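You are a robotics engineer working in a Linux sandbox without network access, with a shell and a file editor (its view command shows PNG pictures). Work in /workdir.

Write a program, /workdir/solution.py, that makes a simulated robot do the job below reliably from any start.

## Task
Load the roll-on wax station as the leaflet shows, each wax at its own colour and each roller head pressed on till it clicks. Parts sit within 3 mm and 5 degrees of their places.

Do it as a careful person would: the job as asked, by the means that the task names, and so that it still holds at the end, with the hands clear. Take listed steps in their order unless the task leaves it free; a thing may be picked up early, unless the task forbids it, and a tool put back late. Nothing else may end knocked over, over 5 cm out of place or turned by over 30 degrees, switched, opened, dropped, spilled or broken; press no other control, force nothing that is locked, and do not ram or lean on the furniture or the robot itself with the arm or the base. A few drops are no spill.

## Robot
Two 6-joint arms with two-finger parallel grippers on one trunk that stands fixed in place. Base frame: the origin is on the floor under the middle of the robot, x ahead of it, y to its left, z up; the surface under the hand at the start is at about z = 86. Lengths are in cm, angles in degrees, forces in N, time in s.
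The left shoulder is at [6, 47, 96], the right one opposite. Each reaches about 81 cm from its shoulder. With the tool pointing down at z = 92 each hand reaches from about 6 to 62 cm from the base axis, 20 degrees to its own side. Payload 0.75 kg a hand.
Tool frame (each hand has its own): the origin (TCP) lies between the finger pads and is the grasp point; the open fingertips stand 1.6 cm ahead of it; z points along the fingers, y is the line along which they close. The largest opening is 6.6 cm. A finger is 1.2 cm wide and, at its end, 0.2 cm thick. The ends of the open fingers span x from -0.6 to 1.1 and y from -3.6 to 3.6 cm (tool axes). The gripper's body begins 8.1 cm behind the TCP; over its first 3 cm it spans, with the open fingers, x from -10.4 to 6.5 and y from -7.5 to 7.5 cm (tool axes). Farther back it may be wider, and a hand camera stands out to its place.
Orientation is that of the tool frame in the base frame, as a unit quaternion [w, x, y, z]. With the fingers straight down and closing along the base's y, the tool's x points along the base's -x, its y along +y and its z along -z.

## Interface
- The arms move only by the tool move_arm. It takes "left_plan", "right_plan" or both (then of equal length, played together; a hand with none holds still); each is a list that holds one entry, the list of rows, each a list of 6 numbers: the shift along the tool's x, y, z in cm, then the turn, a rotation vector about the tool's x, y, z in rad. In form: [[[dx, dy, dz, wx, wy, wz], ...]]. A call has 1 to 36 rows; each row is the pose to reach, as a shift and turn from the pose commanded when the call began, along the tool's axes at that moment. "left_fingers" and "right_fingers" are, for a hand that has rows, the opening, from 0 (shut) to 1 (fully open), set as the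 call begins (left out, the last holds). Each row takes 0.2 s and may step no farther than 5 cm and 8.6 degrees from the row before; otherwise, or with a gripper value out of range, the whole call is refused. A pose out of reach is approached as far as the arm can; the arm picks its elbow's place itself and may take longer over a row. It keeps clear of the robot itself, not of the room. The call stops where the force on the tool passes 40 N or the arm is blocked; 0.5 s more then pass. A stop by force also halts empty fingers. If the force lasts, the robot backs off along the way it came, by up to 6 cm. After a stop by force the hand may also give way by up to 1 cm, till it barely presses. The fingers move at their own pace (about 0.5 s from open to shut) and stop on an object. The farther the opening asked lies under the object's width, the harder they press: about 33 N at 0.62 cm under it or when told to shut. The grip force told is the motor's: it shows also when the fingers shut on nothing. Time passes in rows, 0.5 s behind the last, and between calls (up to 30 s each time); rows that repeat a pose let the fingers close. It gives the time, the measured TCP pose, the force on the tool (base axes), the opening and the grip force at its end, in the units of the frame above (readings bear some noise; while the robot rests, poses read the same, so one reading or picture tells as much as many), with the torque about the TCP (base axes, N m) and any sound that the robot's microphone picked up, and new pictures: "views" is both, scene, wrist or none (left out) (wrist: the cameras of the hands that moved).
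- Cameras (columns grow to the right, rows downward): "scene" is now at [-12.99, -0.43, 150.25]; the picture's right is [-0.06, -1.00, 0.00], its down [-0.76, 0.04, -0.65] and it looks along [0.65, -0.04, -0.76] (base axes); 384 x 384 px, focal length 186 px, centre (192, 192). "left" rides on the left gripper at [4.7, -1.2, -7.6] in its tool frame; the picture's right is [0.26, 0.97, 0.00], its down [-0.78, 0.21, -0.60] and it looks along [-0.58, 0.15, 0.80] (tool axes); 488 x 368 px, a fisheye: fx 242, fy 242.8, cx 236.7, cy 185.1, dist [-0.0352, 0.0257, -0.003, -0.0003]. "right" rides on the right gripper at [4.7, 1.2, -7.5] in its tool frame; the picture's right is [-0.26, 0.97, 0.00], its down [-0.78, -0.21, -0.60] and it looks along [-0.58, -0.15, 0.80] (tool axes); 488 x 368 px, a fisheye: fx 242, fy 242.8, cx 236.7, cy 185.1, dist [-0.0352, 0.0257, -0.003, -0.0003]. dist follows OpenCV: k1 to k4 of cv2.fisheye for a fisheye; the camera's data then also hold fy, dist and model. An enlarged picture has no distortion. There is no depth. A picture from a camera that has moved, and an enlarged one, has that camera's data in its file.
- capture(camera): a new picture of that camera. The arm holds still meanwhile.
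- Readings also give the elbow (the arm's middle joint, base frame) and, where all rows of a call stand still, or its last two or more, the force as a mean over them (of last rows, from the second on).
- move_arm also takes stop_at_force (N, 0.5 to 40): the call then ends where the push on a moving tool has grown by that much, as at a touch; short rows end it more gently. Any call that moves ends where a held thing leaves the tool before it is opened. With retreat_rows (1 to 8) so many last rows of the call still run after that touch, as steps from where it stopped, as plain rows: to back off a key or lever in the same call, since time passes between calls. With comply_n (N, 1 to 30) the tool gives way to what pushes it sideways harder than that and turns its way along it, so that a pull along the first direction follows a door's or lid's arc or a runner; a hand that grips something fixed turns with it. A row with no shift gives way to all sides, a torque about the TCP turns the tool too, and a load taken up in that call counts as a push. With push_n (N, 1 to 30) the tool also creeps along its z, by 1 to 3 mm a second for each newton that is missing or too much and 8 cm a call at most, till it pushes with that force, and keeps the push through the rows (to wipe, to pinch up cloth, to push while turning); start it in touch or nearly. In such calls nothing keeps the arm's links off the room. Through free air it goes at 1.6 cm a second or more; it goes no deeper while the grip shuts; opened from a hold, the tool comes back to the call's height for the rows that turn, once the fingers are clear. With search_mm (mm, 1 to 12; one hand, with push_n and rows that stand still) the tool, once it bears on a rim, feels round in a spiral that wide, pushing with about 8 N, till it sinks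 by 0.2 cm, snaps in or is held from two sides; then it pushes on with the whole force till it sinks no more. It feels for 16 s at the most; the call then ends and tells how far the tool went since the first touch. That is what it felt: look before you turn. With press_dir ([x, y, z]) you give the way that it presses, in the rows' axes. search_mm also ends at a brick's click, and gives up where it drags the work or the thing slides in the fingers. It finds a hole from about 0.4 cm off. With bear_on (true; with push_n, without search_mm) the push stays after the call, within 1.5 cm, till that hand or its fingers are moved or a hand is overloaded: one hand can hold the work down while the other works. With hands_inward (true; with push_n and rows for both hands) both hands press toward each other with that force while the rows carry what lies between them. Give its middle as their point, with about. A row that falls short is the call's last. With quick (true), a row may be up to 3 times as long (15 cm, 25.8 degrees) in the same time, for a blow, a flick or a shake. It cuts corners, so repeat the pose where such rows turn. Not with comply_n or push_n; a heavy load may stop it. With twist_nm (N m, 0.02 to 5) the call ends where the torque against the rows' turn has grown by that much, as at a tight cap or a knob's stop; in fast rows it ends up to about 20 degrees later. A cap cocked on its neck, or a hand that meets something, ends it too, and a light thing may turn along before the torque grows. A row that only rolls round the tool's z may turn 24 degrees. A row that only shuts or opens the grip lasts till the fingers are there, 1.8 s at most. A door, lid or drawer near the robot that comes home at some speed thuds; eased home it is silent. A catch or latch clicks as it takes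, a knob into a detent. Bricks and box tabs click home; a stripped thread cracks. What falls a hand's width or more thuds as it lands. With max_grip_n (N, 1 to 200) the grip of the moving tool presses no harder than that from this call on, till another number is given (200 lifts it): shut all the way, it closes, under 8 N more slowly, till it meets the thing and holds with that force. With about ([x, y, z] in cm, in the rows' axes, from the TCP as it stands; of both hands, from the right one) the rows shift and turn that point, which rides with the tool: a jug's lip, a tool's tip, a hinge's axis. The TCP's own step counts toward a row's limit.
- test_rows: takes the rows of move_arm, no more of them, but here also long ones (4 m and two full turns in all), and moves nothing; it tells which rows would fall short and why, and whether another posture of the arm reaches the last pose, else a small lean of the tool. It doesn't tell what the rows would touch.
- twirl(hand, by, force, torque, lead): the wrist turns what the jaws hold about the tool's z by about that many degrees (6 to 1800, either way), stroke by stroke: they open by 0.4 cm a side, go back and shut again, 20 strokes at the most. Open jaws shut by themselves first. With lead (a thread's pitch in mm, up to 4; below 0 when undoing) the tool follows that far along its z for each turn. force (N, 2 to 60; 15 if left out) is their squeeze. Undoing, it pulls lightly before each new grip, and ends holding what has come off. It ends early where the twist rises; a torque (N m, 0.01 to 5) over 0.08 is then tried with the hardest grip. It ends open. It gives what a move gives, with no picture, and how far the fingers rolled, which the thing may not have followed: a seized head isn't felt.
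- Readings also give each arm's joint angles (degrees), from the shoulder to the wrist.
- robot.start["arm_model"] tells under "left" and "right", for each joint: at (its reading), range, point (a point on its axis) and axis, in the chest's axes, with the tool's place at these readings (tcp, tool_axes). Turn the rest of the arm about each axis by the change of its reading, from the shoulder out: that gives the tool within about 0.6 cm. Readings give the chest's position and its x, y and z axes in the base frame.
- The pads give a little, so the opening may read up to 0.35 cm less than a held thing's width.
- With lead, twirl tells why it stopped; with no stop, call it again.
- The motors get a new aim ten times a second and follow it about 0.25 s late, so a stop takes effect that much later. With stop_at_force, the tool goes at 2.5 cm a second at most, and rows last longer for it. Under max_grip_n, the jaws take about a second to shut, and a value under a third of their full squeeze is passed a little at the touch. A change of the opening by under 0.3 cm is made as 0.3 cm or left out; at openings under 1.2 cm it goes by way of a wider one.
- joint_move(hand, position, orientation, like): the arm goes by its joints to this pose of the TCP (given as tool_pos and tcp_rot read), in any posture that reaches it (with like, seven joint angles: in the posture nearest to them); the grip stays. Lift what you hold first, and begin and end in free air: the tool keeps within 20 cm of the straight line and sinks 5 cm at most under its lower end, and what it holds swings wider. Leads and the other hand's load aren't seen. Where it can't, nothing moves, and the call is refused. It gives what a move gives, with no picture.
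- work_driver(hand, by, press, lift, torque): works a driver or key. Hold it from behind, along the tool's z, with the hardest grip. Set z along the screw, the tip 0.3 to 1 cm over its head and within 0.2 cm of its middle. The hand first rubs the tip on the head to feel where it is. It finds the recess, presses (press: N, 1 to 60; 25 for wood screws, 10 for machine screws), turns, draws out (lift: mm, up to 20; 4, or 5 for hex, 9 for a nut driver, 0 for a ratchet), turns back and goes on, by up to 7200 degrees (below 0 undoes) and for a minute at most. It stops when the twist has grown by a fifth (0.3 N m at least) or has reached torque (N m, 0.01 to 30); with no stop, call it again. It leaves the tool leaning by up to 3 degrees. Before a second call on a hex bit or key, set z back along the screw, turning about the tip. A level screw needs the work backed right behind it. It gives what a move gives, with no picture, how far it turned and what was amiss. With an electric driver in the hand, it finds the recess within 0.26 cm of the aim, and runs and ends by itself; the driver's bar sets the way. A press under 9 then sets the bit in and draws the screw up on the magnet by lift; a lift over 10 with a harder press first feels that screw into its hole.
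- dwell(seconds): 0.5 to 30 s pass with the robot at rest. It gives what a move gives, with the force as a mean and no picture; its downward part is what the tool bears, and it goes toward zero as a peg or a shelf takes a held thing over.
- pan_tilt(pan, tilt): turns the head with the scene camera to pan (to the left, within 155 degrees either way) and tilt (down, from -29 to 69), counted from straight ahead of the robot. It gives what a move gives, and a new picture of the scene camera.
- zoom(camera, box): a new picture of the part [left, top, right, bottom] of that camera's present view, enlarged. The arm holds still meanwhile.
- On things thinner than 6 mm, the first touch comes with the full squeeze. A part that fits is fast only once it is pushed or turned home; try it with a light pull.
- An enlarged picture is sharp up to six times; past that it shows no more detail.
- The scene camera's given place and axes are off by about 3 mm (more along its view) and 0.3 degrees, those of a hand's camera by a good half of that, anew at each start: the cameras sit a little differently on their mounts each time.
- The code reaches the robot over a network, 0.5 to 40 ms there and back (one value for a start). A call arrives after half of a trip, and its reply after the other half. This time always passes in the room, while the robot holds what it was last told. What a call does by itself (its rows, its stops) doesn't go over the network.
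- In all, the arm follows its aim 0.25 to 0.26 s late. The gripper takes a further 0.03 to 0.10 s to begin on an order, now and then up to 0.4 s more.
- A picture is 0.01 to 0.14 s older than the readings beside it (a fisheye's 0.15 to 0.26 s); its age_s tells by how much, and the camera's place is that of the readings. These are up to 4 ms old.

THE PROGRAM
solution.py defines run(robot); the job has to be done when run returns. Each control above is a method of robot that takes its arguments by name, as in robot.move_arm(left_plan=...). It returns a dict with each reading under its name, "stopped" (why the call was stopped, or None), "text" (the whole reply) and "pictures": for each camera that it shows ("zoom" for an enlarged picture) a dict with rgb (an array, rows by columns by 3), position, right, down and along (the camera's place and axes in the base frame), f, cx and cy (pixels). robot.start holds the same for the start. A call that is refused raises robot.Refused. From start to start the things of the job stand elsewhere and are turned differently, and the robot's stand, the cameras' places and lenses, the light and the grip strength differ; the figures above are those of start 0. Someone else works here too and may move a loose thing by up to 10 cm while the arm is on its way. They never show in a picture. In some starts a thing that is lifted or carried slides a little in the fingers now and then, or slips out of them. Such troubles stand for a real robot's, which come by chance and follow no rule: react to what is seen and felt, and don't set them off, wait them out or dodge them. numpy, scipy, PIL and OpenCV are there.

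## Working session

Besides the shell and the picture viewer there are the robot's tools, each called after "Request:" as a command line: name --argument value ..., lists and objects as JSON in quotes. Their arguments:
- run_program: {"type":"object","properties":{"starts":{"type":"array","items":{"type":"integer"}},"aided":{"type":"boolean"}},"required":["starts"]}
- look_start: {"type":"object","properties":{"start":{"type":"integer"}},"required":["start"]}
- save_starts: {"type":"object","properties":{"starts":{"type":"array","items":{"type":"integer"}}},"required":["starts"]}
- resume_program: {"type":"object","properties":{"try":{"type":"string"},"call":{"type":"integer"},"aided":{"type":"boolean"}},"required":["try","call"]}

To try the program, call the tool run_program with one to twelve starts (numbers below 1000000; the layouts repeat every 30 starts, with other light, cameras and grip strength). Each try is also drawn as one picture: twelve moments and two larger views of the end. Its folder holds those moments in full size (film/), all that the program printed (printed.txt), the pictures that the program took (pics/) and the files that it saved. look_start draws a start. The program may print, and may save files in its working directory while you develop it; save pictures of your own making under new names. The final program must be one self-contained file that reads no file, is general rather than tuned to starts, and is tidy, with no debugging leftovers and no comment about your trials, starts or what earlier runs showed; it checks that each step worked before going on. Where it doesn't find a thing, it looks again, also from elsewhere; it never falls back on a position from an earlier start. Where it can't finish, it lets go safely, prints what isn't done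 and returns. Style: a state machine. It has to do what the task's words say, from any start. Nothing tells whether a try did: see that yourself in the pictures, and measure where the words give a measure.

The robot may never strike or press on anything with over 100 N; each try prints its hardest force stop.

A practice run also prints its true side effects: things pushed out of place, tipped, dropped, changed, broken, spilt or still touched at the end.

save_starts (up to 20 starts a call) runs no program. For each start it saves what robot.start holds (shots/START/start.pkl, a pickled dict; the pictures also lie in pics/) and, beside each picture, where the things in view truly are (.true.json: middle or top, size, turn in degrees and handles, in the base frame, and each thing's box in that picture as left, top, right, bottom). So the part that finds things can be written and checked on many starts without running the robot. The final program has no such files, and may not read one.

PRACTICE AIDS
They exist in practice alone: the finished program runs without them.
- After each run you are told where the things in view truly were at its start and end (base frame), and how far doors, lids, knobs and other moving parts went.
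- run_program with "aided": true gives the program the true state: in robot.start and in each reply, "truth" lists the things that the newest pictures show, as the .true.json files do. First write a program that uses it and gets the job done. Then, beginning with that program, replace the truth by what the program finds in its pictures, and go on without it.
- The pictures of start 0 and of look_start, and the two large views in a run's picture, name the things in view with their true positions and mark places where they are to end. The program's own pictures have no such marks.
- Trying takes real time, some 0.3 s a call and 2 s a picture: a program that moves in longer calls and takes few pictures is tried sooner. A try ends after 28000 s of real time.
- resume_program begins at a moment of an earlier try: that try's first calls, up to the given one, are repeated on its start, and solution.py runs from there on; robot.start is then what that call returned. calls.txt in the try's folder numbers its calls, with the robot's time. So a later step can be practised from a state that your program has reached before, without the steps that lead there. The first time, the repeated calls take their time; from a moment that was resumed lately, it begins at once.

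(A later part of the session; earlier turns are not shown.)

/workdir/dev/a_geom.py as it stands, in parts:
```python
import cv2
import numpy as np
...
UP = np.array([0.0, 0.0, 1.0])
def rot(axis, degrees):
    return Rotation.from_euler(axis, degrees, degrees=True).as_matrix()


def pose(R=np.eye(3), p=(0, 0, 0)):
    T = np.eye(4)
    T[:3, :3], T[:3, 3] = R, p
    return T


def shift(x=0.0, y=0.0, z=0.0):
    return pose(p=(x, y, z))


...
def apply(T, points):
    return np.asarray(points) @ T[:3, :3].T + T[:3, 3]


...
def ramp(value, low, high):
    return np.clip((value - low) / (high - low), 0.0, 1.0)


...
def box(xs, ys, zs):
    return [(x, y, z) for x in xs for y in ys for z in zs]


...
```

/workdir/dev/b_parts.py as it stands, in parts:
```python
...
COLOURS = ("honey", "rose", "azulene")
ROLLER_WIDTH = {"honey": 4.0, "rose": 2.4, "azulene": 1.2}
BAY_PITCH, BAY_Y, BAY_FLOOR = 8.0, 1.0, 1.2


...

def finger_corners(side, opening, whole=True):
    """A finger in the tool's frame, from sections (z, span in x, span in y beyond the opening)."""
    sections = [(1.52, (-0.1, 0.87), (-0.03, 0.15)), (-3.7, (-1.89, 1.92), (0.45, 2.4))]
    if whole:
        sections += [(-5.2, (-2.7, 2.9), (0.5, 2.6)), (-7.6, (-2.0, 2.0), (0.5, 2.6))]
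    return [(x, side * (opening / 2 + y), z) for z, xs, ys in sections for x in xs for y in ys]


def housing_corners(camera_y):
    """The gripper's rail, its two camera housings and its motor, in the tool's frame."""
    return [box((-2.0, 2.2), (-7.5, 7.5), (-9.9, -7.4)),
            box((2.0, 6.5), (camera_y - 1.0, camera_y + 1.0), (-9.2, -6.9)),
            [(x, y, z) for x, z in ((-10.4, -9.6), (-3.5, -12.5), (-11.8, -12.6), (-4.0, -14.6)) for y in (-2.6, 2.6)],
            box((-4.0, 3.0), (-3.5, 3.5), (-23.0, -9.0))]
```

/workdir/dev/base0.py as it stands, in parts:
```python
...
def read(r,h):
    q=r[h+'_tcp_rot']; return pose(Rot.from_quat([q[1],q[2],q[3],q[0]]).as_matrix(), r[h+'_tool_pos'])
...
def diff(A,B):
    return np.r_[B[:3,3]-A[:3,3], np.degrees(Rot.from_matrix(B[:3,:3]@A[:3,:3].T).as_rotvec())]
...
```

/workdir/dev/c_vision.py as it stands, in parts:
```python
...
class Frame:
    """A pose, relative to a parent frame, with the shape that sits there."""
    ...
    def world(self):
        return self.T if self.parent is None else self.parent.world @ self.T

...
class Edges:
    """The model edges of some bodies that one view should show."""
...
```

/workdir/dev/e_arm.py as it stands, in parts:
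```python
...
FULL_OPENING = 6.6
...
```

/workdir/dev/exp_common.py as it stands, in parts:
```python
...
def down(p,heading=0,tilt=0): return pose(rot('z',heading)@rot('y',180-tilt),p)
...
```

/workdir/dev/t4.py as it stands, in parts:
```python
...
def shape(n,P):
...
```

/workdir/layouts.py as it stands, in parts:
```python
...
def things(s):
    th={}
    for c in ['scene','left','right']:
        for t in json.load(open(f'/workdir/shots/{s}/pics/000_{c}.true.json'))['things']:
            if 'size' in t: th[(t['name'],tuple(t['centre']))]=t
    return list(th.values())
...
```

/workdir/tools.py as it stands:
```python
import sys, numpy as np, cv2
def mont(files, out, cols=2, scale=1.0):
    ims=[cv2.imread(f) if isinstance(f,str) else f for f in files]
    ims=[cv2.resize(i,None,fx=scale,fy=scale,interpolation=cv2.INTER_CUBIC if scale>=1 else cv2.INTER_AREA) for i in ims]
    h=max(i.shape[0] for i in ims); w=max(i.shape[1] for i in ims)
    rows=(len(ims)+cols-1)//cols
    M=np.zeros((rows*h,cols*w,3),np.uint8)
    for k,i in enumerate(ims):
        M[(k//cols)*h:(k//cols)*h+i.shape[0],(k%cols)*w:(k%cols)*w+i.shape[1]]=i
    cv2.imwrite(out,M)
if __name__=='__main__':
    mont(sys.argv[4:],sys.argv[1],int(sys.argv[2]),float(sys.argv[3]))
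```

```bash
cd /workdir/dev; cat > d_kin.py <<'EOF'


# ---------------------------------------------------------------- the arm's linkage
# Joint angles: swivel, upper arm from upright, elbow, forearm roll, wrist pitch, tool roll.

UPPER_ARM, FOREARM, WRIST_TO_TCP, UPPER_ARM_BEND = 30.59, 30.0, 19.98, 11.31
LONGEST_SPAN = 58.3
JOINT_LOW = np.array([-110, -70, 20, -110, 18, -168.0])
JOINT_HIGH = np.array([110, 65, 165, 110, 121, 168.0])


def turn(axis, degrees):
    """Turns about y or z, for any array of angles."""
    c, s = np.cos(np.radians(degrees)), np.sin(np.radians(degrees))
    i, j = (2, 0) if axis == "y" else (0, 1)
    R = np.tile(np.eye(3), np.shape(c) + (1, 1))
    R[..., i, i], R[..., i, j], R[..., j, i], R[..., j, j] = c, -s, s, c
    return R


def linkage(shoulder, q):
    """The tool's pose for joint angles (..., 6), and the axis and a point of each joint."""
    q = np.moveaxis(q, -1, 0)
    swivel = turn("z", q[0])
    elbow = shoulder + UPPER_ARM * (swivel @ turn("y", q[1] + UPPER_ARM_BEND))[..., 2]
    forearm = swivel @ turn("y", q[1] + q[2]) @ turn("z", q[3])
    wrist = elbow + FOREARM * forearm[..., 2]
    T = np.tile(np.eye(4), q.shape[1:] + (1, 1))
    T[..., :3, :3] = forearm @ turn("y", q[4]) @ turn("z", q[5])
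    T[..., :3, 3] = wrist + WRIST_TO_TCP * T[..., :3, 2]
    axes = [swivel[..., 2], swivel[..., 1], swivel[..., 1], forearm[..., 2], forearm[..., 1], T[..., :3, 2]]
    return T, axes, [shoulder, shoulder, elbow, wrist, wrist, wrist]


def wrist_offset(shoulder, T):
    return T[..., :3, 3] - WRIST_TO_TCP * T[..., :3, 2] - shoulder


def joints_for(shoulder, T):
    """Joint angles for tool poses (..., 4, 4), with the elbow up and the wrist bent down."""
    def angle(cosine):
        return np.degrees(np.arccos(np.clip(cosine, -1, 1)))

    def bearing(y, x):
        return np.degrees(np.arctan2(y, x))
    reach = wrist_offset(shoulder, T)
    span = np.linalg.norm(reach, axis=-1)
    rise = angle((span ** 2 + UPPER_ARM ** 2 - FOREARM ** 2) / (2 * UPPER_ARM * span))
    q0 = bearing(reach[..., 1], reach[..., 0])
    q1 = angle(reach[..., 2] / span) - rise - UPPER_ARM_BEND
    q2 = angle((span ** 2 - UPPER_ARM ** 2 - FOREARM ** 2) / (2 * UPPER_ARM * FOREARM)) + UPPER_ARM_BEND
    W = np.swapaxes(turn("z", q0) @ turn("y", q1 + q2), -1, -2) @ T[..., :3, :3]
    return np.stack([q0, q1, q2, bearing(W[..., 1, 2], W[..., 0, 2]), angle(W[..., 2, 2]),
                     bearing(W[..., 2, 1], -W[..., 2, 0])], -1)


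def strain(shoulder, T):
    """How awkward tool poses are for the arm; infinite out of its reach."""
    q = joints_for(shoulder, T)
    span = np.linalg.norm(wrist_offset(shoulder, T), axis=-1)
    slack = np.minimum(q - JOINT_LOW, JOINT_HIGH - q).min(-1)
    cost = 2 * ramp(span, 50, LONGEST_SPAN) ** 2 + 2 * ramp(-slack, -20, 0) ** 2 + 0.3 * (q[..., 5] / 150) ** 2
    return np.where((span < LONGEST_SPAN) & (slack > 0), cost, np.inf)
EOF
python3 - <<'EOF'
s=open('b_parts.py').read()
s=s.replace('''BAY_PITCH, BAY_Y, BAY_FLOOR = 8.0, 1.0, 1.2
''','''BAY_PITCH, BAY_Y = 8.0, 1.0
TABLE, TRAY_FLOOR = 86.0, 86.4
SIZES = {"dock": (25.5, 10.7, 3.4), "tray": (41.0, 20.5, 0.9), "heater": (6.5, 3.7, 9.8),
         "refill": (5.0, 2.2, 11.2), "head": (5.0, 2.2, 2.8), "cover": (5.6, 2.8, 2.6)}
''')
for k in ('dock','tray','heater','cover'): s=s.replace(f'def {k}_shape():',f'def {k}_shape(_):')
s=s.replace('''def finger_corners(''','''SHAPES = {"dock": dock_shape, "tray": tray_shape, "heater": heater_shape,
          "refill": refill_shape, "head": head_shape, "cover": cover_shape}


def finger_corners(''')
open('b_parts.py','w').write(s)
EOF
cat > f_plan.py <<'EOF'


# ---------------------------------------------------------------- things, and the room between them

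HALF_TURN = pose(rot("z", 180))


class Thing(Frame):
    """The dock, the tray or a part."""

    def __init__(self, kind, colour, T):
        super().__init__(T, SHAPES[kind](colour), name=f"{colour} {kind}" if colour else kind)
        self.kind, self.colour, self.size = kind, colour, np.array(SIZES[kind])
        self.bulk = np.array(box(*[(-s / 2, s / 2) for s in self.size[:2]], (0, self.size[2])))

    @property
    def corners(self):
        return apply(self.world, self.bulk)

    @property
    def upright(self):
        return self.world[2, 2] > 0.9


def fill(corners, step):
    """Points over the faces of a cell with eight corners."""
    cell = np.reshape(corners, (2, 2, 2, 3))
    shares = [np.linspace(0, 1, int(np.linalg.norm(np.diff(cell, axis=k), axis=-1).max() / step) + 2) for k in range(3)]
    grid = np.stack(np.meshgrid(*shares), -1).reshape(-1, 3)
    grid = grid[((grid == 0) | (grid == 1)).any(1)]
    return np.einsum("ni,nj,nk,ijkc->nc", *[np.c_[1 - u, u] for u in grid.T], cell)


def hand_cloud(arm, opening):
    """Points on a hand, and for each the index of the margin that it keeps."""
    fingers = np.concatenate([fill(finger_corners(s, opening)[k:k + 8], step)
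                              for s in (1, -1) for k, step in ((0, 0.9), (4, 1.8), (8, 1.8))])
    body = np.concatenate([fill(corners, 2.0) for corners in housing_corners(arm.camera.T[1, 3])])
    return np.r_[fingers, body], np.r_[np.where(fingers[:, 2] > -1.5, 0, 1), np.full(len(body), 2)]


class Room:
    """Height maps of all that stands on the table, widened and raised by growing margins."""

    MARGINS = ((0.2, 0.1), (0.55, 0.25), (1.0, 0.8), (1.9, 1.6))
    CELL, CORNER, CELLS = 0.125, np.array([-10.0, -80.0]), np.array([760, 1360])

    def __init__(self, dock, tray, parts):
        blocks = [thing.corners for thing in [dock] + parts]
        back = max(tray.corners[:, 0].max(), dock.corners[:, 0].max())
        blocks.append(box((back + 1.5, 85), (-80, 90), [TABLE + 6]))                    # low things behind the work
        blocks.append(box((back + 12, 85), (-80, 90), [TABLE + 25]))                    # tall things farther back
        blocks.append(box((tray.corners[:, 0].min() - 1, 85), (dock.corners[:, 1].max() + 4, 90), [TABLE + 27]))  # leaflet
        self.maps = np.empty((len(self.MARGINS), *self.CELLS), np.float32)
        for heights, (wider, higher) in zip(self.maps, self.MARGINS):
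            heights[:] = TABLE + higher
            self.draw(heights, tray.corners, wider, higher)
            inner = tray.size[:2] / 2 - 0.6 - wider
            self.draw(heights, apply(tray.T, box(*np.outer(inner, (-1, 1)), [TRAY_FLOOR - TABLE])), 0, higher)
            for corners in sorted(map(np.array, blocks), key=lambda c: c[:, 2].max()):
                self.draw(heights, corners, wider, higher)

    def draw(self, heights, corners, wider, higher):
        loop = cv2.convexHull(np.round((corners[:, :2] - self.CORNER) / self.CELL).astype(np.int32)[:, ::-1].copy())
        top = float(corners[:, 2].max() + higher)
        cv2.fillConvexPoly(heights, loop, top)
        cv2.polylines(heights, [loop], True, top, max(1, round(2 * wider / self.CELL)))

    def height(self, points, margin):
        cells = np.clip(np.round((points[..., :2] - self.CORNER) / self.CELL).astype(int), 0, self.CELLS - 1)
        return self.maps[margin, cells[..., 0], cells[..., 1]]

    def free(self, cloud, poses, more=0):
        """Whether a cloud is clear of everything, at each of the poses."""
        points, margins = cloud
        free = np.zeros(len(poses), bool)
        for k in range(0, len(poses), 500):
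            at = points @ np.swapaxes(poses[k:k + 500, :3, :3], 1, 2) + poses[k:k + 500, None, :3, 3]
            free[k:k + 500] = (at[..., 2] > self.height(at, margins + more)).all(1)
        return free


# ---------------------------------------------------------------- choosing grips and moves

PAD = np.array([0.4, 0.0, 1.1])                 # where the fingers touch, in the tool's frame
GRIP_HEIGHT = {"heater": 7.9, "refill": 9.1, "head": 0.95, "cover": 1.3}
GRIP_ROOM = 1.4                                 # how much wider than a part the fingers open
Grip = namedtuple("Grip", "T width cost fitting")
Move = namedtuple("Move", "cost arm part grip goal final")


def grips_for(part):
    """All grips, as tool poses in the part's frame. Only some are fit for assembling."""
    grips = []
    for axis, aside, base in ((1, 1.4, 0.0), (0, 0.35, 9.0 if part.kind == "heater" else 1.5)):
        for offset, angle, roll in product((0, aside, -aside), range(-140, 141, 10), (0, 180)):
            pad = np.roll([offset, 0], 1 - axis)
            R = rot("z", 90 * (1 - axis)) @ rot("y", 180 - angle) @ rot("z", roll)
            T = pose(R, (*pad, GRIP_HEIGHT[part.kind])) @ shift(*-PAD)
            fitting = axis == 1 and offset == 0 and 0.1 < -R[2, 0] < 0.7 and R[2, 2] < 0
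            grips.append(Grip(T, part.size[axis], base + 1.5 * (offset != 0), fitting))
    return grips


def opening_for(grip):
    return min(FULL_OPENING, grip.width + GRIP_ROOM)


def grip_costs(arm, room, places, grips, rise=4.0):
    """The cost of each grip on a part at each of the places; infinite where it can't be had."""
    poses = places[:, None] @ np.array([grip.T for grip in grips])
    tilt = np.degrees(np.arcsin(-poses[..., 2, 0].clip(-1, 1)))
    costs = np.maximum(strain(arm.shoulder, poses), strain(arm.shoulder, shift(z=rise) @ poses))
    costs += ((tilt - 18) / 35) ** 2
    costs[(poses[..., 2, 2] > -0.6) | (np.abs(poses[..., 2, 1]) > 0.3)] = np.inf
    openings = np.array([opening_for(grip) for grip in grips])
    for opening in set(openings):
        cloud = hand_cloud(arm, opening)
        for more, penalty in ((0, np.inf), (1, 1.5)):
            on = np.isfinite(costs) & (openings == opening)
            costs[on] += np.where(room.free(cloud, poses[on], more), 0, penalty)
    return costs


def best_grips(arms, room, start, ends, grips, rise=4.0):
    """For a part at start, and each place in ends: the cheapest way there as (cost, arm, grip)."""
    best = [(np.inf, None, None)] * len(ends)
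    for arm in arms:
        first = grip_costs(arm, room, start[None], grips)[0] + [grip.cost for grip in grips]
        usable = [grip for grip, cost in zip(grips, first) if np.isfinite(cost)]
        if usable and len(ends):
            costs = first[np.isfinite(first)] + grip_costs(arm, room, ends, usable, rise)
            best = [min(old, (row.min(), arm, usable[row.argmin()]), key=lambda way: way[0]) for old, row in zip(best, costs)]
    return best


class Planner:
    """Finds the next move that brings a part nearer to its seat."""

    def __init__(self, arms, dock, tray, parts, part):
        self.arms, self.dock, self.tray, self.part = arms, dock, tray, part
        self.room = Room(dock, tray, [other for other in parts if other is not part])
        self.grips = grips_for(part)

    def spots(self, stance):
        """Free places on the tray or the table for the part, held in that stance, and their costs."""
        points = fill(self.part.bulk, 1.0) @ stance.T
        centre = np.r_[points[:, :2].mean(0), points[:, 2].min()]
        tray = self.tray.corners
        places, costs = [], []
        for x in np.arange(tray[:, 0].min() + 3.5, tray[:, 0].max() - 3, 2.0):
            for y in np.arange(tray[:, 1].min() + 4, self.dock.T[1, 3] + 8, 2.5):
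                for yaw in range(0, 360, 30):
                    T = pose(turn("z", yaw), (x, y, 0))
                    footprint = apply(T, points - centre)
                    floor = self.room.height(footprint, 2) - Room.MARGINS[2][1]
                    if floor.max() < TRAY_FLOOR + 0.1 and np.ptp(floor) < 0.1:
                        places.append(shift(z=floor[0]) @ T @ pose(stance, -centre))
                        cramped = self.room.height(footprint, 3).max() > TABLE + 4
                        costs.append(1.5 * cramped + (floor[0] < TRAY_FLOOR - 0.1) * (6 if self.part.kind == "cover" else 2))
        return np.reshape(places, (-1, 4, 4)), np.array(costs)

    def onward(self, places, seats, rise):
        """The cost of going on from each of the places to one of the seats."""
        grips = [grip for grip in self.grips if grip.fitting]
        costs = [grip_costs(arm, self.room, places, grips) + grip_costs(arm, self.room, seats, grips, rise).min(0)
                 for arm in self.arms]
        return np.min(costs, (0, 2))

    def cheapest(self, places, costs):
        keep = np.isfinite(costs)
        ways = best_grips(self.arms, self.room, self.part.world, places[keep], self.grips)
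        moves = [Move(cost + more, arm, self.part, grip, T, False) for (cost, arm, grip), more, T in zip(ways, costs[keep], places[keep])]
        return min((move for move in moves if np.isfinite(move.cost)), key=lambda move: move.cost, default=None)

    def to_seat(self, seat, rise):
        """Straight to the seat if that can be done, else to a place from where it can."""
        start, seats = self.part.world, np.array([seat, seat @ HALF_TURN])
        direct = None
        if self.part.upright:
            ways = best_grips(self.arms, self.room, start, seats, [grip for grip in self.grips if grip.fitting], rise)
            (cost, arm, grip), goal = min(zip(ways, seats), key=lambda way: way[0][0])
            direct = Move(cost, arm, self.part, grip, goal, True) if np.isfinite(cost) else None
            if cost < 6:
                return direct
        for stance, settled in self.stances():
            places, costs = self.spots(stance)
            if settled[2, 2] > 0.9:
                rests = places @ pose(stance.T @ settled)
                costs = costs + np.minimum(self.onward(rests, seats, rise), 25 + 0.5 * np.abs(places[:, 1, 3]))
            else:
                costs = costs + self.flipping(places @ pose(stance.T @ settled))
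            move = self.cheapest(places, costs + 0.02 * np.linalg.norm(places[:, :3, 3] - start[:3, 3], axis=1))
            if move:
                return direct if direct and direct.cost < move.cost + 2 else move
        return direct

    def stances(self):
        """How to hold the part as it is set down and how it then rests, the most useful first."""
        R = self.part.world[:3, :3]
        if self.part.upright:
            return [(np.eye(3), np.eye(3))]
        lean = 15 if self.part.size[2] < 5 else 0
        if R[2, 2] < -0.7:
            return [(rot("x", s * (90 + lean)), rot("x", s * 90)) for s in (1, -1)]
        axis, sign = ("x", np.sign(R[2, 1])) if abs(R[2, 1]) > abs(R[2, 0]) else ("y", -np.sign(R[2, 0]))
        return [(rot(axis, sign * lean), np.eye(3)), (rot(axis, sign * 90),) * 2]

    def flipping(self, places):
        """The cost of gripping the lying part at each of the places so that it can be stood up."""
        up = places[0, 2, :3] if len(places) else UP
        grips = [grip for grip in self.grips if 0.55 < -grip.T[2, 2] < 0.8 and grip.T[:3, 2] @ up < -0.55]
        return np.min([grip_costs(arm, self.room, places, grips) for arm in self.arms], (0, 2))

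    def aside(self, away):
        """Out of the way of what is at the point away."""
        stance = np.eye(3) if self.part.upright else self.stances()[-1][1]
        places, costs = self.spots(stance)
        distance = np.linalg.norm(places[:, :2, 3] - away[:2], axis=1)
        return self.cheapest(places, np.where(distance > 9, costs + 8 * ramp(-distance, -18, -9), np.inf))
EOF
sed -i 's/^import cv2$/from collections import namedtuple\nfrom itertools import product\n\nimport cv2/' a_geom.py
cat > dbg.py <<'EOF'
import pickle,sys,json,time
sys.path.insert(0,'/workdir')
from tools import mont
np.set_printoptions(precision=2, suppress=True, linewidth=170)
def wdiff(A,B): return np.r_[B[:3,3]-A[:3,3], np.degrees(Rotation.from_matrix(B[:3,:3]@A[:3,:3].T).as_rotvec())]
def overlay(view,bodies,blockers,k=2):
    im=cv2.resize(view.rgb[...,::-1].clip(0,255).astype(np.uint8),None,fx=k,fy=k,interpolation=cv2.INTER_CUBIC)
    e=Edges(view,bodies,blockers)
    for p in e.pixels: cv2.circle(im,tuple(np.round(((p+.5)*k-.5)*8).astype(int)),int(4*k),(0,0,255),-1,cv2.LINE_AA,3)
    return im
def tcol(n): return 'honey' if 'honey' in n or 'yellow' in n else 'rose' if 'rose' in n or 'pink' in n else 'azulene'
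def truth_things(things):
    out=[]
    for t in things:
        n=t['name']
        if 'size' not in t: continue
        k='dock' if 'dock' in n else 'tray' if 'parts tray' in n else 'heater' if 'cartridge' in n else 'refill' if 'refill' in n else 'head' if 'roller head' in n else 'cover' if 'dust' in n else None
        if k is None: continue
        R=rot('z',t['yaw'])@rot('x',t['tilt'])
        f=Thing(k,tcol(n) if k in('refill','head') else '',pose(R,t['centre'])@shift(0,0,-t['size'][2]/2)); f.t=t
        if k=='tray': f.T[2,3]=TABLE
        out.append(f)
    return out
EOF
cat > p1.py <<'EOF'
import sys
exec(''.join(open(f).read() for f in 'a_geom.py b_parts.py c_vision.py d_kin.py'.split())+'\nFULL_OPENING=6.6\n'+open('f_plan.py').read()+open('dbg.py').read())
from layouts import things
class A:
    def __init__(s,side): s.side=side; sg=1 if side=='left' else -1; s.shoulder=np.array([6,47.*sg,96]); s.camera=Frame(shift(4.7,-1.2*sg,-7.6))
arms=[A('left'),A('right')]
Z={'heater':1.2,'refill':4.0,'head':14.35,'cover':14.8}; RISE={'heater':4,'refill':9,'head':3,'cover':4}
for s in map(int,sys.argv[1:]):
    B=truth_things(things(s)); dock=[b for b in B if b.kind=='dock'][0]; tray=[b for b in B if b.kind=='tray'][0]; parts=[b for b in B if b not in(dock,tray)]
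    done=[]; out=[]; t0=time.time()
    for kind in Z:
        for k in sorted(range(3),key=lambda k:-(dock.T@shift((k-1)*8))[1,3]):
            seat=dock.T@shift((k-1)*8,1,Z[kind])
            for it in range(5):
                c=sorted([p for p in parts if p.kind==kind and p not in done and p.colour in('',COLOURS[k])],key=lambda p:-p.T[1,3])
                for p in c:
                    m=Planner(arms,dock,tray,parts,p).to_seat(seat,RISE[kind])
                    if m: break
                if not m: out.append(f'!!{kind}{k}'); parts.remove(p); break
                tl=np.degrees(np.arcsin(-(p.T@m.grip.T)[2,0]))
                out.append(f"{kind[:2] if kind!='head' else 'hd'}{m.arm.side[0].upper()}{tl:.0f}{'w' if m.grip.width>4 else ''}:{m.cost:.0f}"+('' if m.final else f'>({m.goal[0,3]:.0f},{m.goal[1,3]:.0f}{"T" if m.goal[2,3]<86.3 else ""})'))
                p.T=m.goal.copy()
                if .9<p.T[2,2]<.999:
                    x=p.T[:3,0]; p.T[:3,:3]=np.c_[x,np.cross(UP,x),UP]; p.T[2,3]=86.4
                if m.final: done.append(p); break
    print(s,len(out),f'{time.time()-t0:.0f}s',' '.join(out),flush=True)
EOF
python3 p1.py 0 1 2 3
```

```text
0 53 15s heR30:33>(48,-8) heR30:32>(48,-8) heR30:32>(48,-8) heR30:32>(48,-8) heR30:32>(48,-8) heR30:32>(48,-8) heR30:32>(48,-8) heR30:32>(48,-8) heR30:32>(48,-8) heR30:32>(48,-8) heR30:32>(48,-8) heR30:32>(48,-8) heR30:32>(48,-8) heR30:32>(48,-8) heR30:32>(48,-8) reR20:32>(42,-10) reR20:32>(42,-10) reR20:32>(42,-10) reR20:32>(42,-10) reR20:32>(42,-10) reL40w:10>(50,22T) reL10:4 reR20:36>(42,-18) reR10w:34>(42,-6) reR10w:37>(42,-6) reR10w:37>(42,-6) reR10w:37>(42,-6) !!head0 hdR-0w:3>(37,-20) hdR50w:37>(35,-16) hdR20:33>(36,-16) hdR20:33>(36,-16) hdR20:33>(36,-16) hdR20w:29>(36,-6) hdR20w:29>(36,-6) hdR20w:29>(36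,-6) hdR20w:29>(36,-6) hdR20w:29>(36,-6) coR20:37>(40,-20) coR20:37>(40,-20) coR20:37>(40,-20) coR20:37>(40,-20) coR20:37>(40,-20) coR20:37>(40,-20) coR20:37>(40,-20) coR20:37>(40,-20) coR20:37>(40,-20) coR20:37>(40,-20) coR20:37>(40,-20) coR20:37>(40,-20) coR20:37>(40,-20) coR20:37>(40,-20) coR20:37>(40,-20)
1 18 11s heL30:2 heL40:3 heR-40:16>(46,6) heL20:3 reR40:5>(46,3) reL40:2 reL30:0 reR30:2>(38,1) reL30:1 hdL30:2 hdL30:4 hdL20:2 coR20:1>(34,1) coL20:0 coR20:1>(34,1) coL20:0 coR20:1>(34,1) coL20:0
2 21 14s heL40:4 heR-40:14>(36,13T) heL20:0 heR40:7>(36,13T) heL20:0 reR30w:7>(38,-2) reL20:3 reL30:1 reR30w:3>(38,-2) reL30:1 hdL30:4 hdR40w:8>(38,-2) hdL30:2 hdR50w:9>(38,-2) hdL30:2 coR20:3>(38,-2) coL20:2 coR20:1>(38,-2) coL30:0 coR10:2>(38,-7) coL30:1
3 27 8s heL30:0 heR30:31>(45,-0) heR30:31>(45,-0) heR30:31>(45,-0) heR30:31>(45,-0) heR30:31>(45,-0) heR30:31>(45,-0) heR30:31>(45,-0) heR30:31>(45,-0) heR30:31>(45,-0) heR30:31>(45,-0) reR20:3>(39,-10) reL40:2 reL40:4 reL30:1 hdR10w:3>(34,-6) hdL50w:6>(37,5) hdL20:2 hdR-30w:6>(33,-0) hdL20:2 hdL20:2 coR10:1>(33,-5) coL30:0 coR20:1>(33,-0) coL20:0 coR20:1>(33,-0) coL20:0
```

```bash
cd /workdir/dev; cat > p2.py <<'EOF'
src=open('p1.py').read().split('for s in map')[0]; exec(src)
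B=truth_things(things(3)); dock=[b for b in B if b.kind=='dock'][0]; tray=[b for b in B if b.kind=='tray'][0]; parts=[b for b in B if b not in(dock,tray)]
H=sorted([p for p in parts if p.kind=='heater'],key=lambda p:-p.T[1,3]); H[0].T=dock.T@shift(-8,1,1.2)
P=Planner(arms,dock,tray,parts,H[1])
for a in arms:
    G=[g for g in P.grips if g.cost==0 and g.T[2,2]<-.6]
    print(a.side,[ (round(np.degrees(np.arcsin(-g.T[2,0]))),round(c,1),round(float(strain(a.shoulder,H[1].T@g.T)),1)) for g,c in zip(G,grip_costs(a,P.room,H[1].T[None],G)[0])])
pl,c=P.spots(np.eye(3)); print(len(pl),sorted(set((round(x),round(y)) for x,y in pl[:,:2,3])))
im=np.clip((P.room.maps[2]-86)*20,0,255).astype(np.uint8)[::-1,::-1]; cv2.imwrite('../v/a.png',im[200:560,200:1000])
EOF
python3 p2.py
```

```text
left [(-50, np.float64(inf), inf), (50, np.float64(inf), inf), (-40, np.float64(inf), inf), (40, np.float64(inf), inf), (-30, np.float64(inf), inf), (30, np.float64(inf), inf), (-20, np.float64(inf), inf), (20, np.float64(inf), inf), (-10, np.float64(inf), inf), (10, np.float64(inf), inf), (0, np.float64(inf), inf), (0, np.float64(inf), inf), (10, np.float64(inf), inf), (-10, np.float64(inf), inf), (20, np.float64(inf), inf), (-20, np.float64(inf), 2.1), (30, np.float64(inf), 1.0), (-30, np.float64(inf), 1.0), (40, np.float64(inf), 0.3), (-40, np.float64(inf), 0.4), (50, np.float64(inf), 0.1), (-50, np.float64(inf), 0.1)]
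right [(-50, np.float64(inf), 0.1), (50, np.float64(inf), 0.1), (-40, np.float64(inf), 0.4), (40, np.float64(inf), 0.4), (-30, np.float64(inf), 1.0), (30, np.float64(3.1), 1.0), (-20, np.float64(inf), 2.0), (20, np.float64(inf), inf), (-10, np.float64(inf), inf), (10, np.float64(inf), inf), (0, np.float64(inf), inf), (0, np.float64(inf), inf), (10, np.float64(inf), inf), (-10, np.float64(inf), inf), (20, np.float64(inf), inf), (-20, np.float64(inf), inf), (30, np.float64(inf), inf), (-30, np.float64(inf), inf), (40, np.float64(inf), inf), (-40, np.float64(inf), inf), (50, np.float64(inf), inf), (-50, np.float64(inf), inf)]
82 [(37, 10), (39, 10), (41, 10), (43, -3), (43, 0), (43, 2), (43, 5), (43, 7), (43, 10), (45, 0), (45, 2), (45, 20), (47, 20), (47, 22), (47, 25), (47, 27), (47, 30), (47, 32), (47, 35), (47, 37)]
```

```bash
cd /workdir/dev; python3 - <<'EOF'
s=open('f_plan.py').read()
i=s.index('# ---------------------------------------------------------------- choosing grips')
s=s[:i]+'''# ---------------------------------------------------------------- choosing grips and moves

PAD = np.array([0.4, 0.0, 1.1])                 # where the fingers touch, in the tool's frame
GRIP_HEIGHTS = {"heater": (7.9, 8.7), "refill": (9.1, 9.7), "head": (0.95,), "cover": (1.3, 1.8)}
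STOP_COST = 4.0                                 # of setting a part down on the way

# take and put are tool poses in the part's frame; they differ where a small part may settle by itself.
Grip = namedtuple("Grip", "take put width opening cost fitting")
Move = namedtuple("Move", "cost arm part grip goal final")


def grips_for(part):
    """All grips on a part. Those across its thin side, with the camera low, are fit for assembling."""
    grips = []
    heights = GRIP_HEIGHTS[part.kind]
    for axis, aside, base in ((1, 1.4, 0.0), (0, 0.35, 9.0 if part.kind == "heater" else 1.0)):
        ways = [(0, heights[0], 1.4, 0), (0, heights[-1], 0.9, 2), (aside, heights[-1], 0.9, 4), (-aside, heights[-1], 0.9, 4)]
        for (offset, height, spare, cost), angle, roll in product(ways, range(-140, 141, 10), (0, 180)):
            settles = part.size[2] < 5 and axis == 0 and abs(angle) % 90 in (40, 50, 60)
            take, put = (pose(turn("z", 90 * (1 - axis)) @ turn("y", 180 - a) @ turn("z", roll),
                              (*np.roll([offset, 0], 1 - axis), height)) @ shift(*-PAD)
                         for a in (angle, angle - 15 * settles * np.sign(angle)))
            fitting = axis == 1 and offset == 0 and 0.1 < -take[2, 0] < 0.7 and take[2, 2] < 0
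            width = part.size[axis]
            grips.append(Grip(take, put, width, min(FULL_OPENING, width + spare), base + cost, fitting))
    return grips


class Planner:
    """Finds the next move of a part: to its seat, or to a stop on the way where a hand takes it anew."""

    def __init__(self, arms, dock, tray, others, part):
        self.arms, self.dock, self.tray, self.part = arms, dock, tray, part
        self.room = Room(dock, tray, [other for other in others if other is not part])
        self.grips = grips_for(part)
        self.take, self.put, _, self.openings, self.grip_costs, self.fitting = map(np.array, zip(*self.grips))
        self.clouds = {(arm, opening): hand_cloud(arm, opening) for arm in arms for opening in set(self.openings)}
        self.start = self.costs(part.world[None], self.take, True)[0] + self.grip_costs

    def costs(self, places, grips, wanted, rise=4.0):
        """The cost of each wanted grip by (place, arm, grip); infinite where it can't be had."""
        costs = np.full((len(places), len(self.arms), len(grips)), np.inf, np.float32)
        slopes = np.einsum("pi,gij->pgj", places[:, 2, :3], grips[:, :3, :3])
        steep = (slopes[..., 2] < -0.6) & (np.abs(slopes[..., 1]) < 0.45)
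        for k, arm in enumerate(self.arms):
            p, g = np.nonzero(steep & np.broadcast_to(wanted, costs.shape[1:])[k])
            poses = places[p] @ grips[g]
            cost = np.maximum(strain(arm.shoulder, poses), strain(arm.shoulder, shift(z=rise) @ poses))
            cost += ((np.degrees(np.arcsin(-slopes[p, g, 0])) - 18) / 35) ** 2
            for opening, (more, penalty) in product(set(self.openings), ((0, np.inf), (1, 1.5))):
                on = np.isfinite(cost) & (self.openings[g] == opening)
                cost[on] += np.where(self.room.free(self.clouds[arm, opening], poses[on], more), 0, penalty)
            costs[p, k, g] = cost
        return costs

    def spots(self, stances):
        """Free places on the tray or the table for the part in those stances, and their costs."""
        tray = self.tray.corners
        front = tray[:, 0].min()
        centres = np.array(list(product(np.arange(front + 2, tray[:, 0].max(), 1.8),
                                        np.arange(tray[:, 1].min() + 4, self.dock.T[1, 3] + 8, 2.5), [0])))
        places, costs = [], []
        for stance, yaw in product(stances, range(0, 360, 30)):
            R = turn("z", yaw) @ stance
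            points = fill(self.part.bulk, 1.0) @ R.T
            origin = -np.r_[points[:, :2].mean(0), points[:, 2].min()]
            footprints = centres[:, None] + origin + points
            floors = self.room.height(footprints, 1) - Room.MARGINS[1][1]
            level = (floors.max(1) < TRAY_FLOOR + 0.1) & (np.ptp(floors, axis=1) < 0.1) & (footprints[..., 0].min(1) > front)
            cramped = sum(self.room.height(footprints, margin).max(1) > TABLE + 3 for margin in (2, 3))
            off_tray = (floors[:, 0] < TRAY_FLOOR - 0.1) * (8 if self.part.kind == "cover" else 2)
            away = 0.03 * np.linalg.norm(centres[:, :2] - self.part.world[:2, 3], axis=1)
            places += [pose(R, p) for p in (centres + origin + floors[:, :1] * UP)[level]]
            costs += list((1.5 * cramped + off_tray + away)[level])
        return np.reshape(places, (-1, 4, 4)), np.array(costs)

    def stances(self):
        """The ways of resting that lead from the part's present one to standing upright."""
        up = self.part.world[2, :3]
        if self.part.upright:
            return [np.eye(3)]
        axis = "y" if abs(up[0]) > 0.7 else "x"
        return [np.eye(3), rot(axis, 90), rot(axis, -90)]

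    def first_move(self, places, costs, final):
        """The cheapest move from where the part is, given what each grip costs from a place on."""
        total = costs + self.start
        if not np.isfinite(total).any():
            return None
        place, arm, grip = np.unravel_index(total.argmin(), total.shape)
        return Move(total.min(), self.arms[arm], self.part, self.grips[grip], places[place], final)

    def to_seat(self, seat, rise, stops=3):
        places = np.array([seat, seat @ HALF_TURN])
        costs = self.costs(places, self.put, self.fitting, rise)
        best = self.first_move(places, costs, True)
        spots = None
        for count in range(1, stops + 1):
            if best and best.cost < (STOP_COST + 3) * count:
                break
            spots, spot_costs = self.spots(self.stances()) if spots is None else (spots, spot_costs)
            onward = costs.min(0, initial=np.inf) + self.grip_costs
            values = (self.costs(spots, self.take, np.isfinite(onward)) + onward).min((1, 2)) + spot_costs + STOP_COST
            places, values = spots[np.isfinite(values)], values[np.isfinite(values)]
            costs = self.costs(places, self.put, np.isfinite(self.start) | (self.grip_costs <= 1)) + values[:, None, None]
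            move = self.first_move(places, costs, False)
            best = move if move and (not best or move.cost < best.cost) else best
        return best

    def aside(self, avoid):
        """A move to a place far from the points to avoid."""
        places, costs = self.spots(self.stances())
        distance = np.linalg.norm(places[:, None, :2, 3] - np.array(avoid)[:, :2], axis=2).min(1)
        costs = np.where(distance > 8, costs + 10 * ramp(-distance, -18, -8), np.inf)
        return self.first_move(places, self.costs(places, self.put, np.isfinite(self.start)) + costs[:, None, None], False)
'''
open('f_plan.py','w').write(s)
EOF
cat > p1.py <<'EOF'
import sys
exec(''.join(open(f).read() for f in 'a_geom.py b_parts.py c_vision.py d_kin.py'.split())+'\nFULL_OPENING=6.6\n'+open('f_plan.py').read()+open('dbg.py').read())
from layouts import things
class A:
    def __init__(s,side): s.side=side; sg=1 if side=='left' else -1; s.shoulder=np.array([6,47.*sg,96]); s.camera=Frame(shift(4.7,-1.2*sg,-7.6))
arms=[A('left'),A('right')]
Z={'heater':1.2,'refill':4.0,'head':14.35,'cover':14.8}; RISE={'heater':4,'refill':9,'head':3,'cover':4}
for s in map(int,sys.argv[1:]):
    B=truth_things(things(s)); dock=[b for b in B if b.kind=='dock'][0]; tray=[b for b in B if b.kind=='tray'][0]; parts=[b for b in B if b not in(dock,tray)]
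    done=[]; out=[]; t0=time.time()
    for kind in Z:
        for k in sorted(range(3),key=lambda k:(dock.T@shift((k-1)*8))[1,3]):
            seat=dock.T@shift((k-1)*8,1,Z[kind])
            for it in range(5):
                c=sorted([p for p in parts if p.kind==kind and p not in done and p.colour in('',COLOURS[k])],key=lambda p:-p.T[1,3])
                for p in c:
                    m=Planner(arms,dock,tray,parts,p).to_seat(seat,RISE[kind])
                    if m: break
                if not m: out.append(f'!!{kind}{k}'); p.T=seat; done.append(p); break
                tl=np.degrees(np.arcsin(-(p.T@m.grip.take)[2,0]))
                out.append(f"{kind[:2] if kind!='head' else 'hd'}{m.arm.side[0].upper()}{tl:.0f}{'w' if m.grip.width>4 else ''}:{m.cost:.0f}"+('' if m.final else f'>({m.goal[0,3]:.0f},{m.goal[1,3]:.0f}{"T" if m.goal[2,3]<86.3 else ""})'))
                p.T=m.goal.copy()
                if m.final: done.append(p); break
    print(s,len(out),f'{time.time()-t0:.0f}s',' '.join(out),flush=True)
EOF
export OMP_NUM_THREADS=1; (python3 p1.py 0 1 2 3 4 > /tmp/a.txt &  python3 p1.py 5 6 7 8 9 > /tmp/b.txt; wait); cat /tmp/a.txt /tmp/b.txt
```

```text
0 23 5s heR30:12>(34,4T) heL30:0 heR30:12>(34,4T) heL20:0 heR30:11>(34,4T) heL20:1 reR20:10>(41,-10) reL40:5 reR30:9>(40,-6) reL30:3 reR30:12>(34,4T) reL10:2 hdL30:3 hdR40w:12>(36,-6) hdL20:3 hdR40w:13>(36,-6) hdL20:5 coR20:7>(36,-6) coL30:1 coR20w:7>(36,-6) coL30:0 coR20:9>(36,-6) coL20:4
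1 18 13s heL30:2 heL40:6 heR50:13>(47,6) heL30:1 reR20:8>(38,-2) reL30:1 reL20:0 reR30:6>(38,1) reL30:1 hdL20:2 hdL30:4 hdL30:2 coR20:5>(34,-4) coL30:0 coR20:5>(34,1) coL20:0 coR20:5>(34,1) coL20:0
2 21 14s heL40:3 heR40:14>(36,13T) heL20:0 heR40:11>(36,13T) heL20:0 reR30w:7>(43,-7) reL40:2 reL30:1 reR30w:9>(38,-2) reL20:3 hdR50w:12>(40,-2) hdL30:2 hdR40w:11>(36,3) hdL20:2 hdL30:4 coR10:6>(36,-2) coL30:1 coR20:6>(38,-2) coL30:0 coR10:7>(36,-2) coL20:1
3 20 26s heL30:0 heL30:5 heR40:13>(46,-3) heL40:6 reL20:1 reL30:0 reR30:5>(35,2) reL30:0 hdL20:2 hdR-30w:10>(35,5) hdL20:2 hdR20w:15>(34,-8) hdL50w:10>(33,2) hdL20:2 coR10:5>(33,-5) coL30:0 coR20:5>(33,-0) coL20:0 coR20:5>(33,-0) coL20:0
4 21 18s heL30:2 heR20:11>(39,-0) heL20:2 heR20:12>(39,-0) heL20:2 reR30:6>(39,-0) reL30:1 reL20:0 reL30:2 hdL-30w:14>(30,-5) hdL30:2 hdR-30w:10>(26,-5) hdL20:2 hdR50w:14>(26,-0) hdL20:2 coR20:5>(28,-3) coL20:0 coR20:5>(28,-3) coL20:0 coR20:5>(28,-3) coL20:0
5 21 16s heR40:5 heR10:9>(26,-9) heL20:3 heR10:10>(26,-9) heL20:3 reR20:5>(26,-9) reL30:1 reL30:1 reR20:6>(33,-4) reL30:1 hdL30w:13>(26,-4) hdL20:2 hdR20:6>(26,-4) hdL20:2 hdR-30w:10>(26,-4) hdL20:2 coR40:3 coR20:5>(27,-4) coL20:0 coR20:5>(27,-4) coL20:0
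6 20 30s heL40:3 heL40:8 heR30:21>(46,-2) heL40:8 reL30:1 reL20:0 reR30:6>(37,0) reL30:1 hdL20:2 hdR40w:16>(32,-9) hdR-30w:10>(35,5) hdL20:2 hdR50w:10>(33,0) hdL20:2 coR20:5>(33,0) coL20:0 coR20:5>(33,0) coL20:0 coR20:5>(33,0) coL20:0
7 25 10s heL50:15>(36,9T) heL30:0 heR40:13>(36,9T) heL20:0 heR40:11>(36,9T) heL20:1 reR30:8>(38,-1) reL40:1 reR30:7>(38,-1) reL30:1 reR40:11>(36,9T) reL10:2 hdR30w:16>(40,-3) hdL-30w:11>(38,-1) hdL30:3 hdR20:7>(38,-1) hdL30:2 hdR20:8>(38,-1) hdL10:3 coR30:7>(40,-1) coL30:1 coR30:6>(40,-1) coL30:1 coR30:9>(40,-1) coL20:4
8 15 14s heL20:2 heL30:2 heL40:6 reL40:2 reL20:0 reL20:1 hdL30w:13>(27,-1) hdL20:2 hdL30:2 hdL20:2 coL40:4 coR20:5>(27,-3) coL20:0 coR10:5>(27,-3) coL20:0
9 22 17s heR40:14>(26,11T) heL20:0 heR20:16>(40,-4) heL30:5 heR30:12>(40,-6) heL30:5 reR20:5>(33,-9) reL40:1 reL30:1 reR30:5>(33,1) reL20:0 hdL20:2 hdR40w:14>(28,-4) hdL20:2 hdR30w:14>(28,-4) hdL20:2 coR10:5>(28,-4) coL20:0 coR20:5>(28,-4) coL20:0 coR20:5>(28,-4) coL20:0
```

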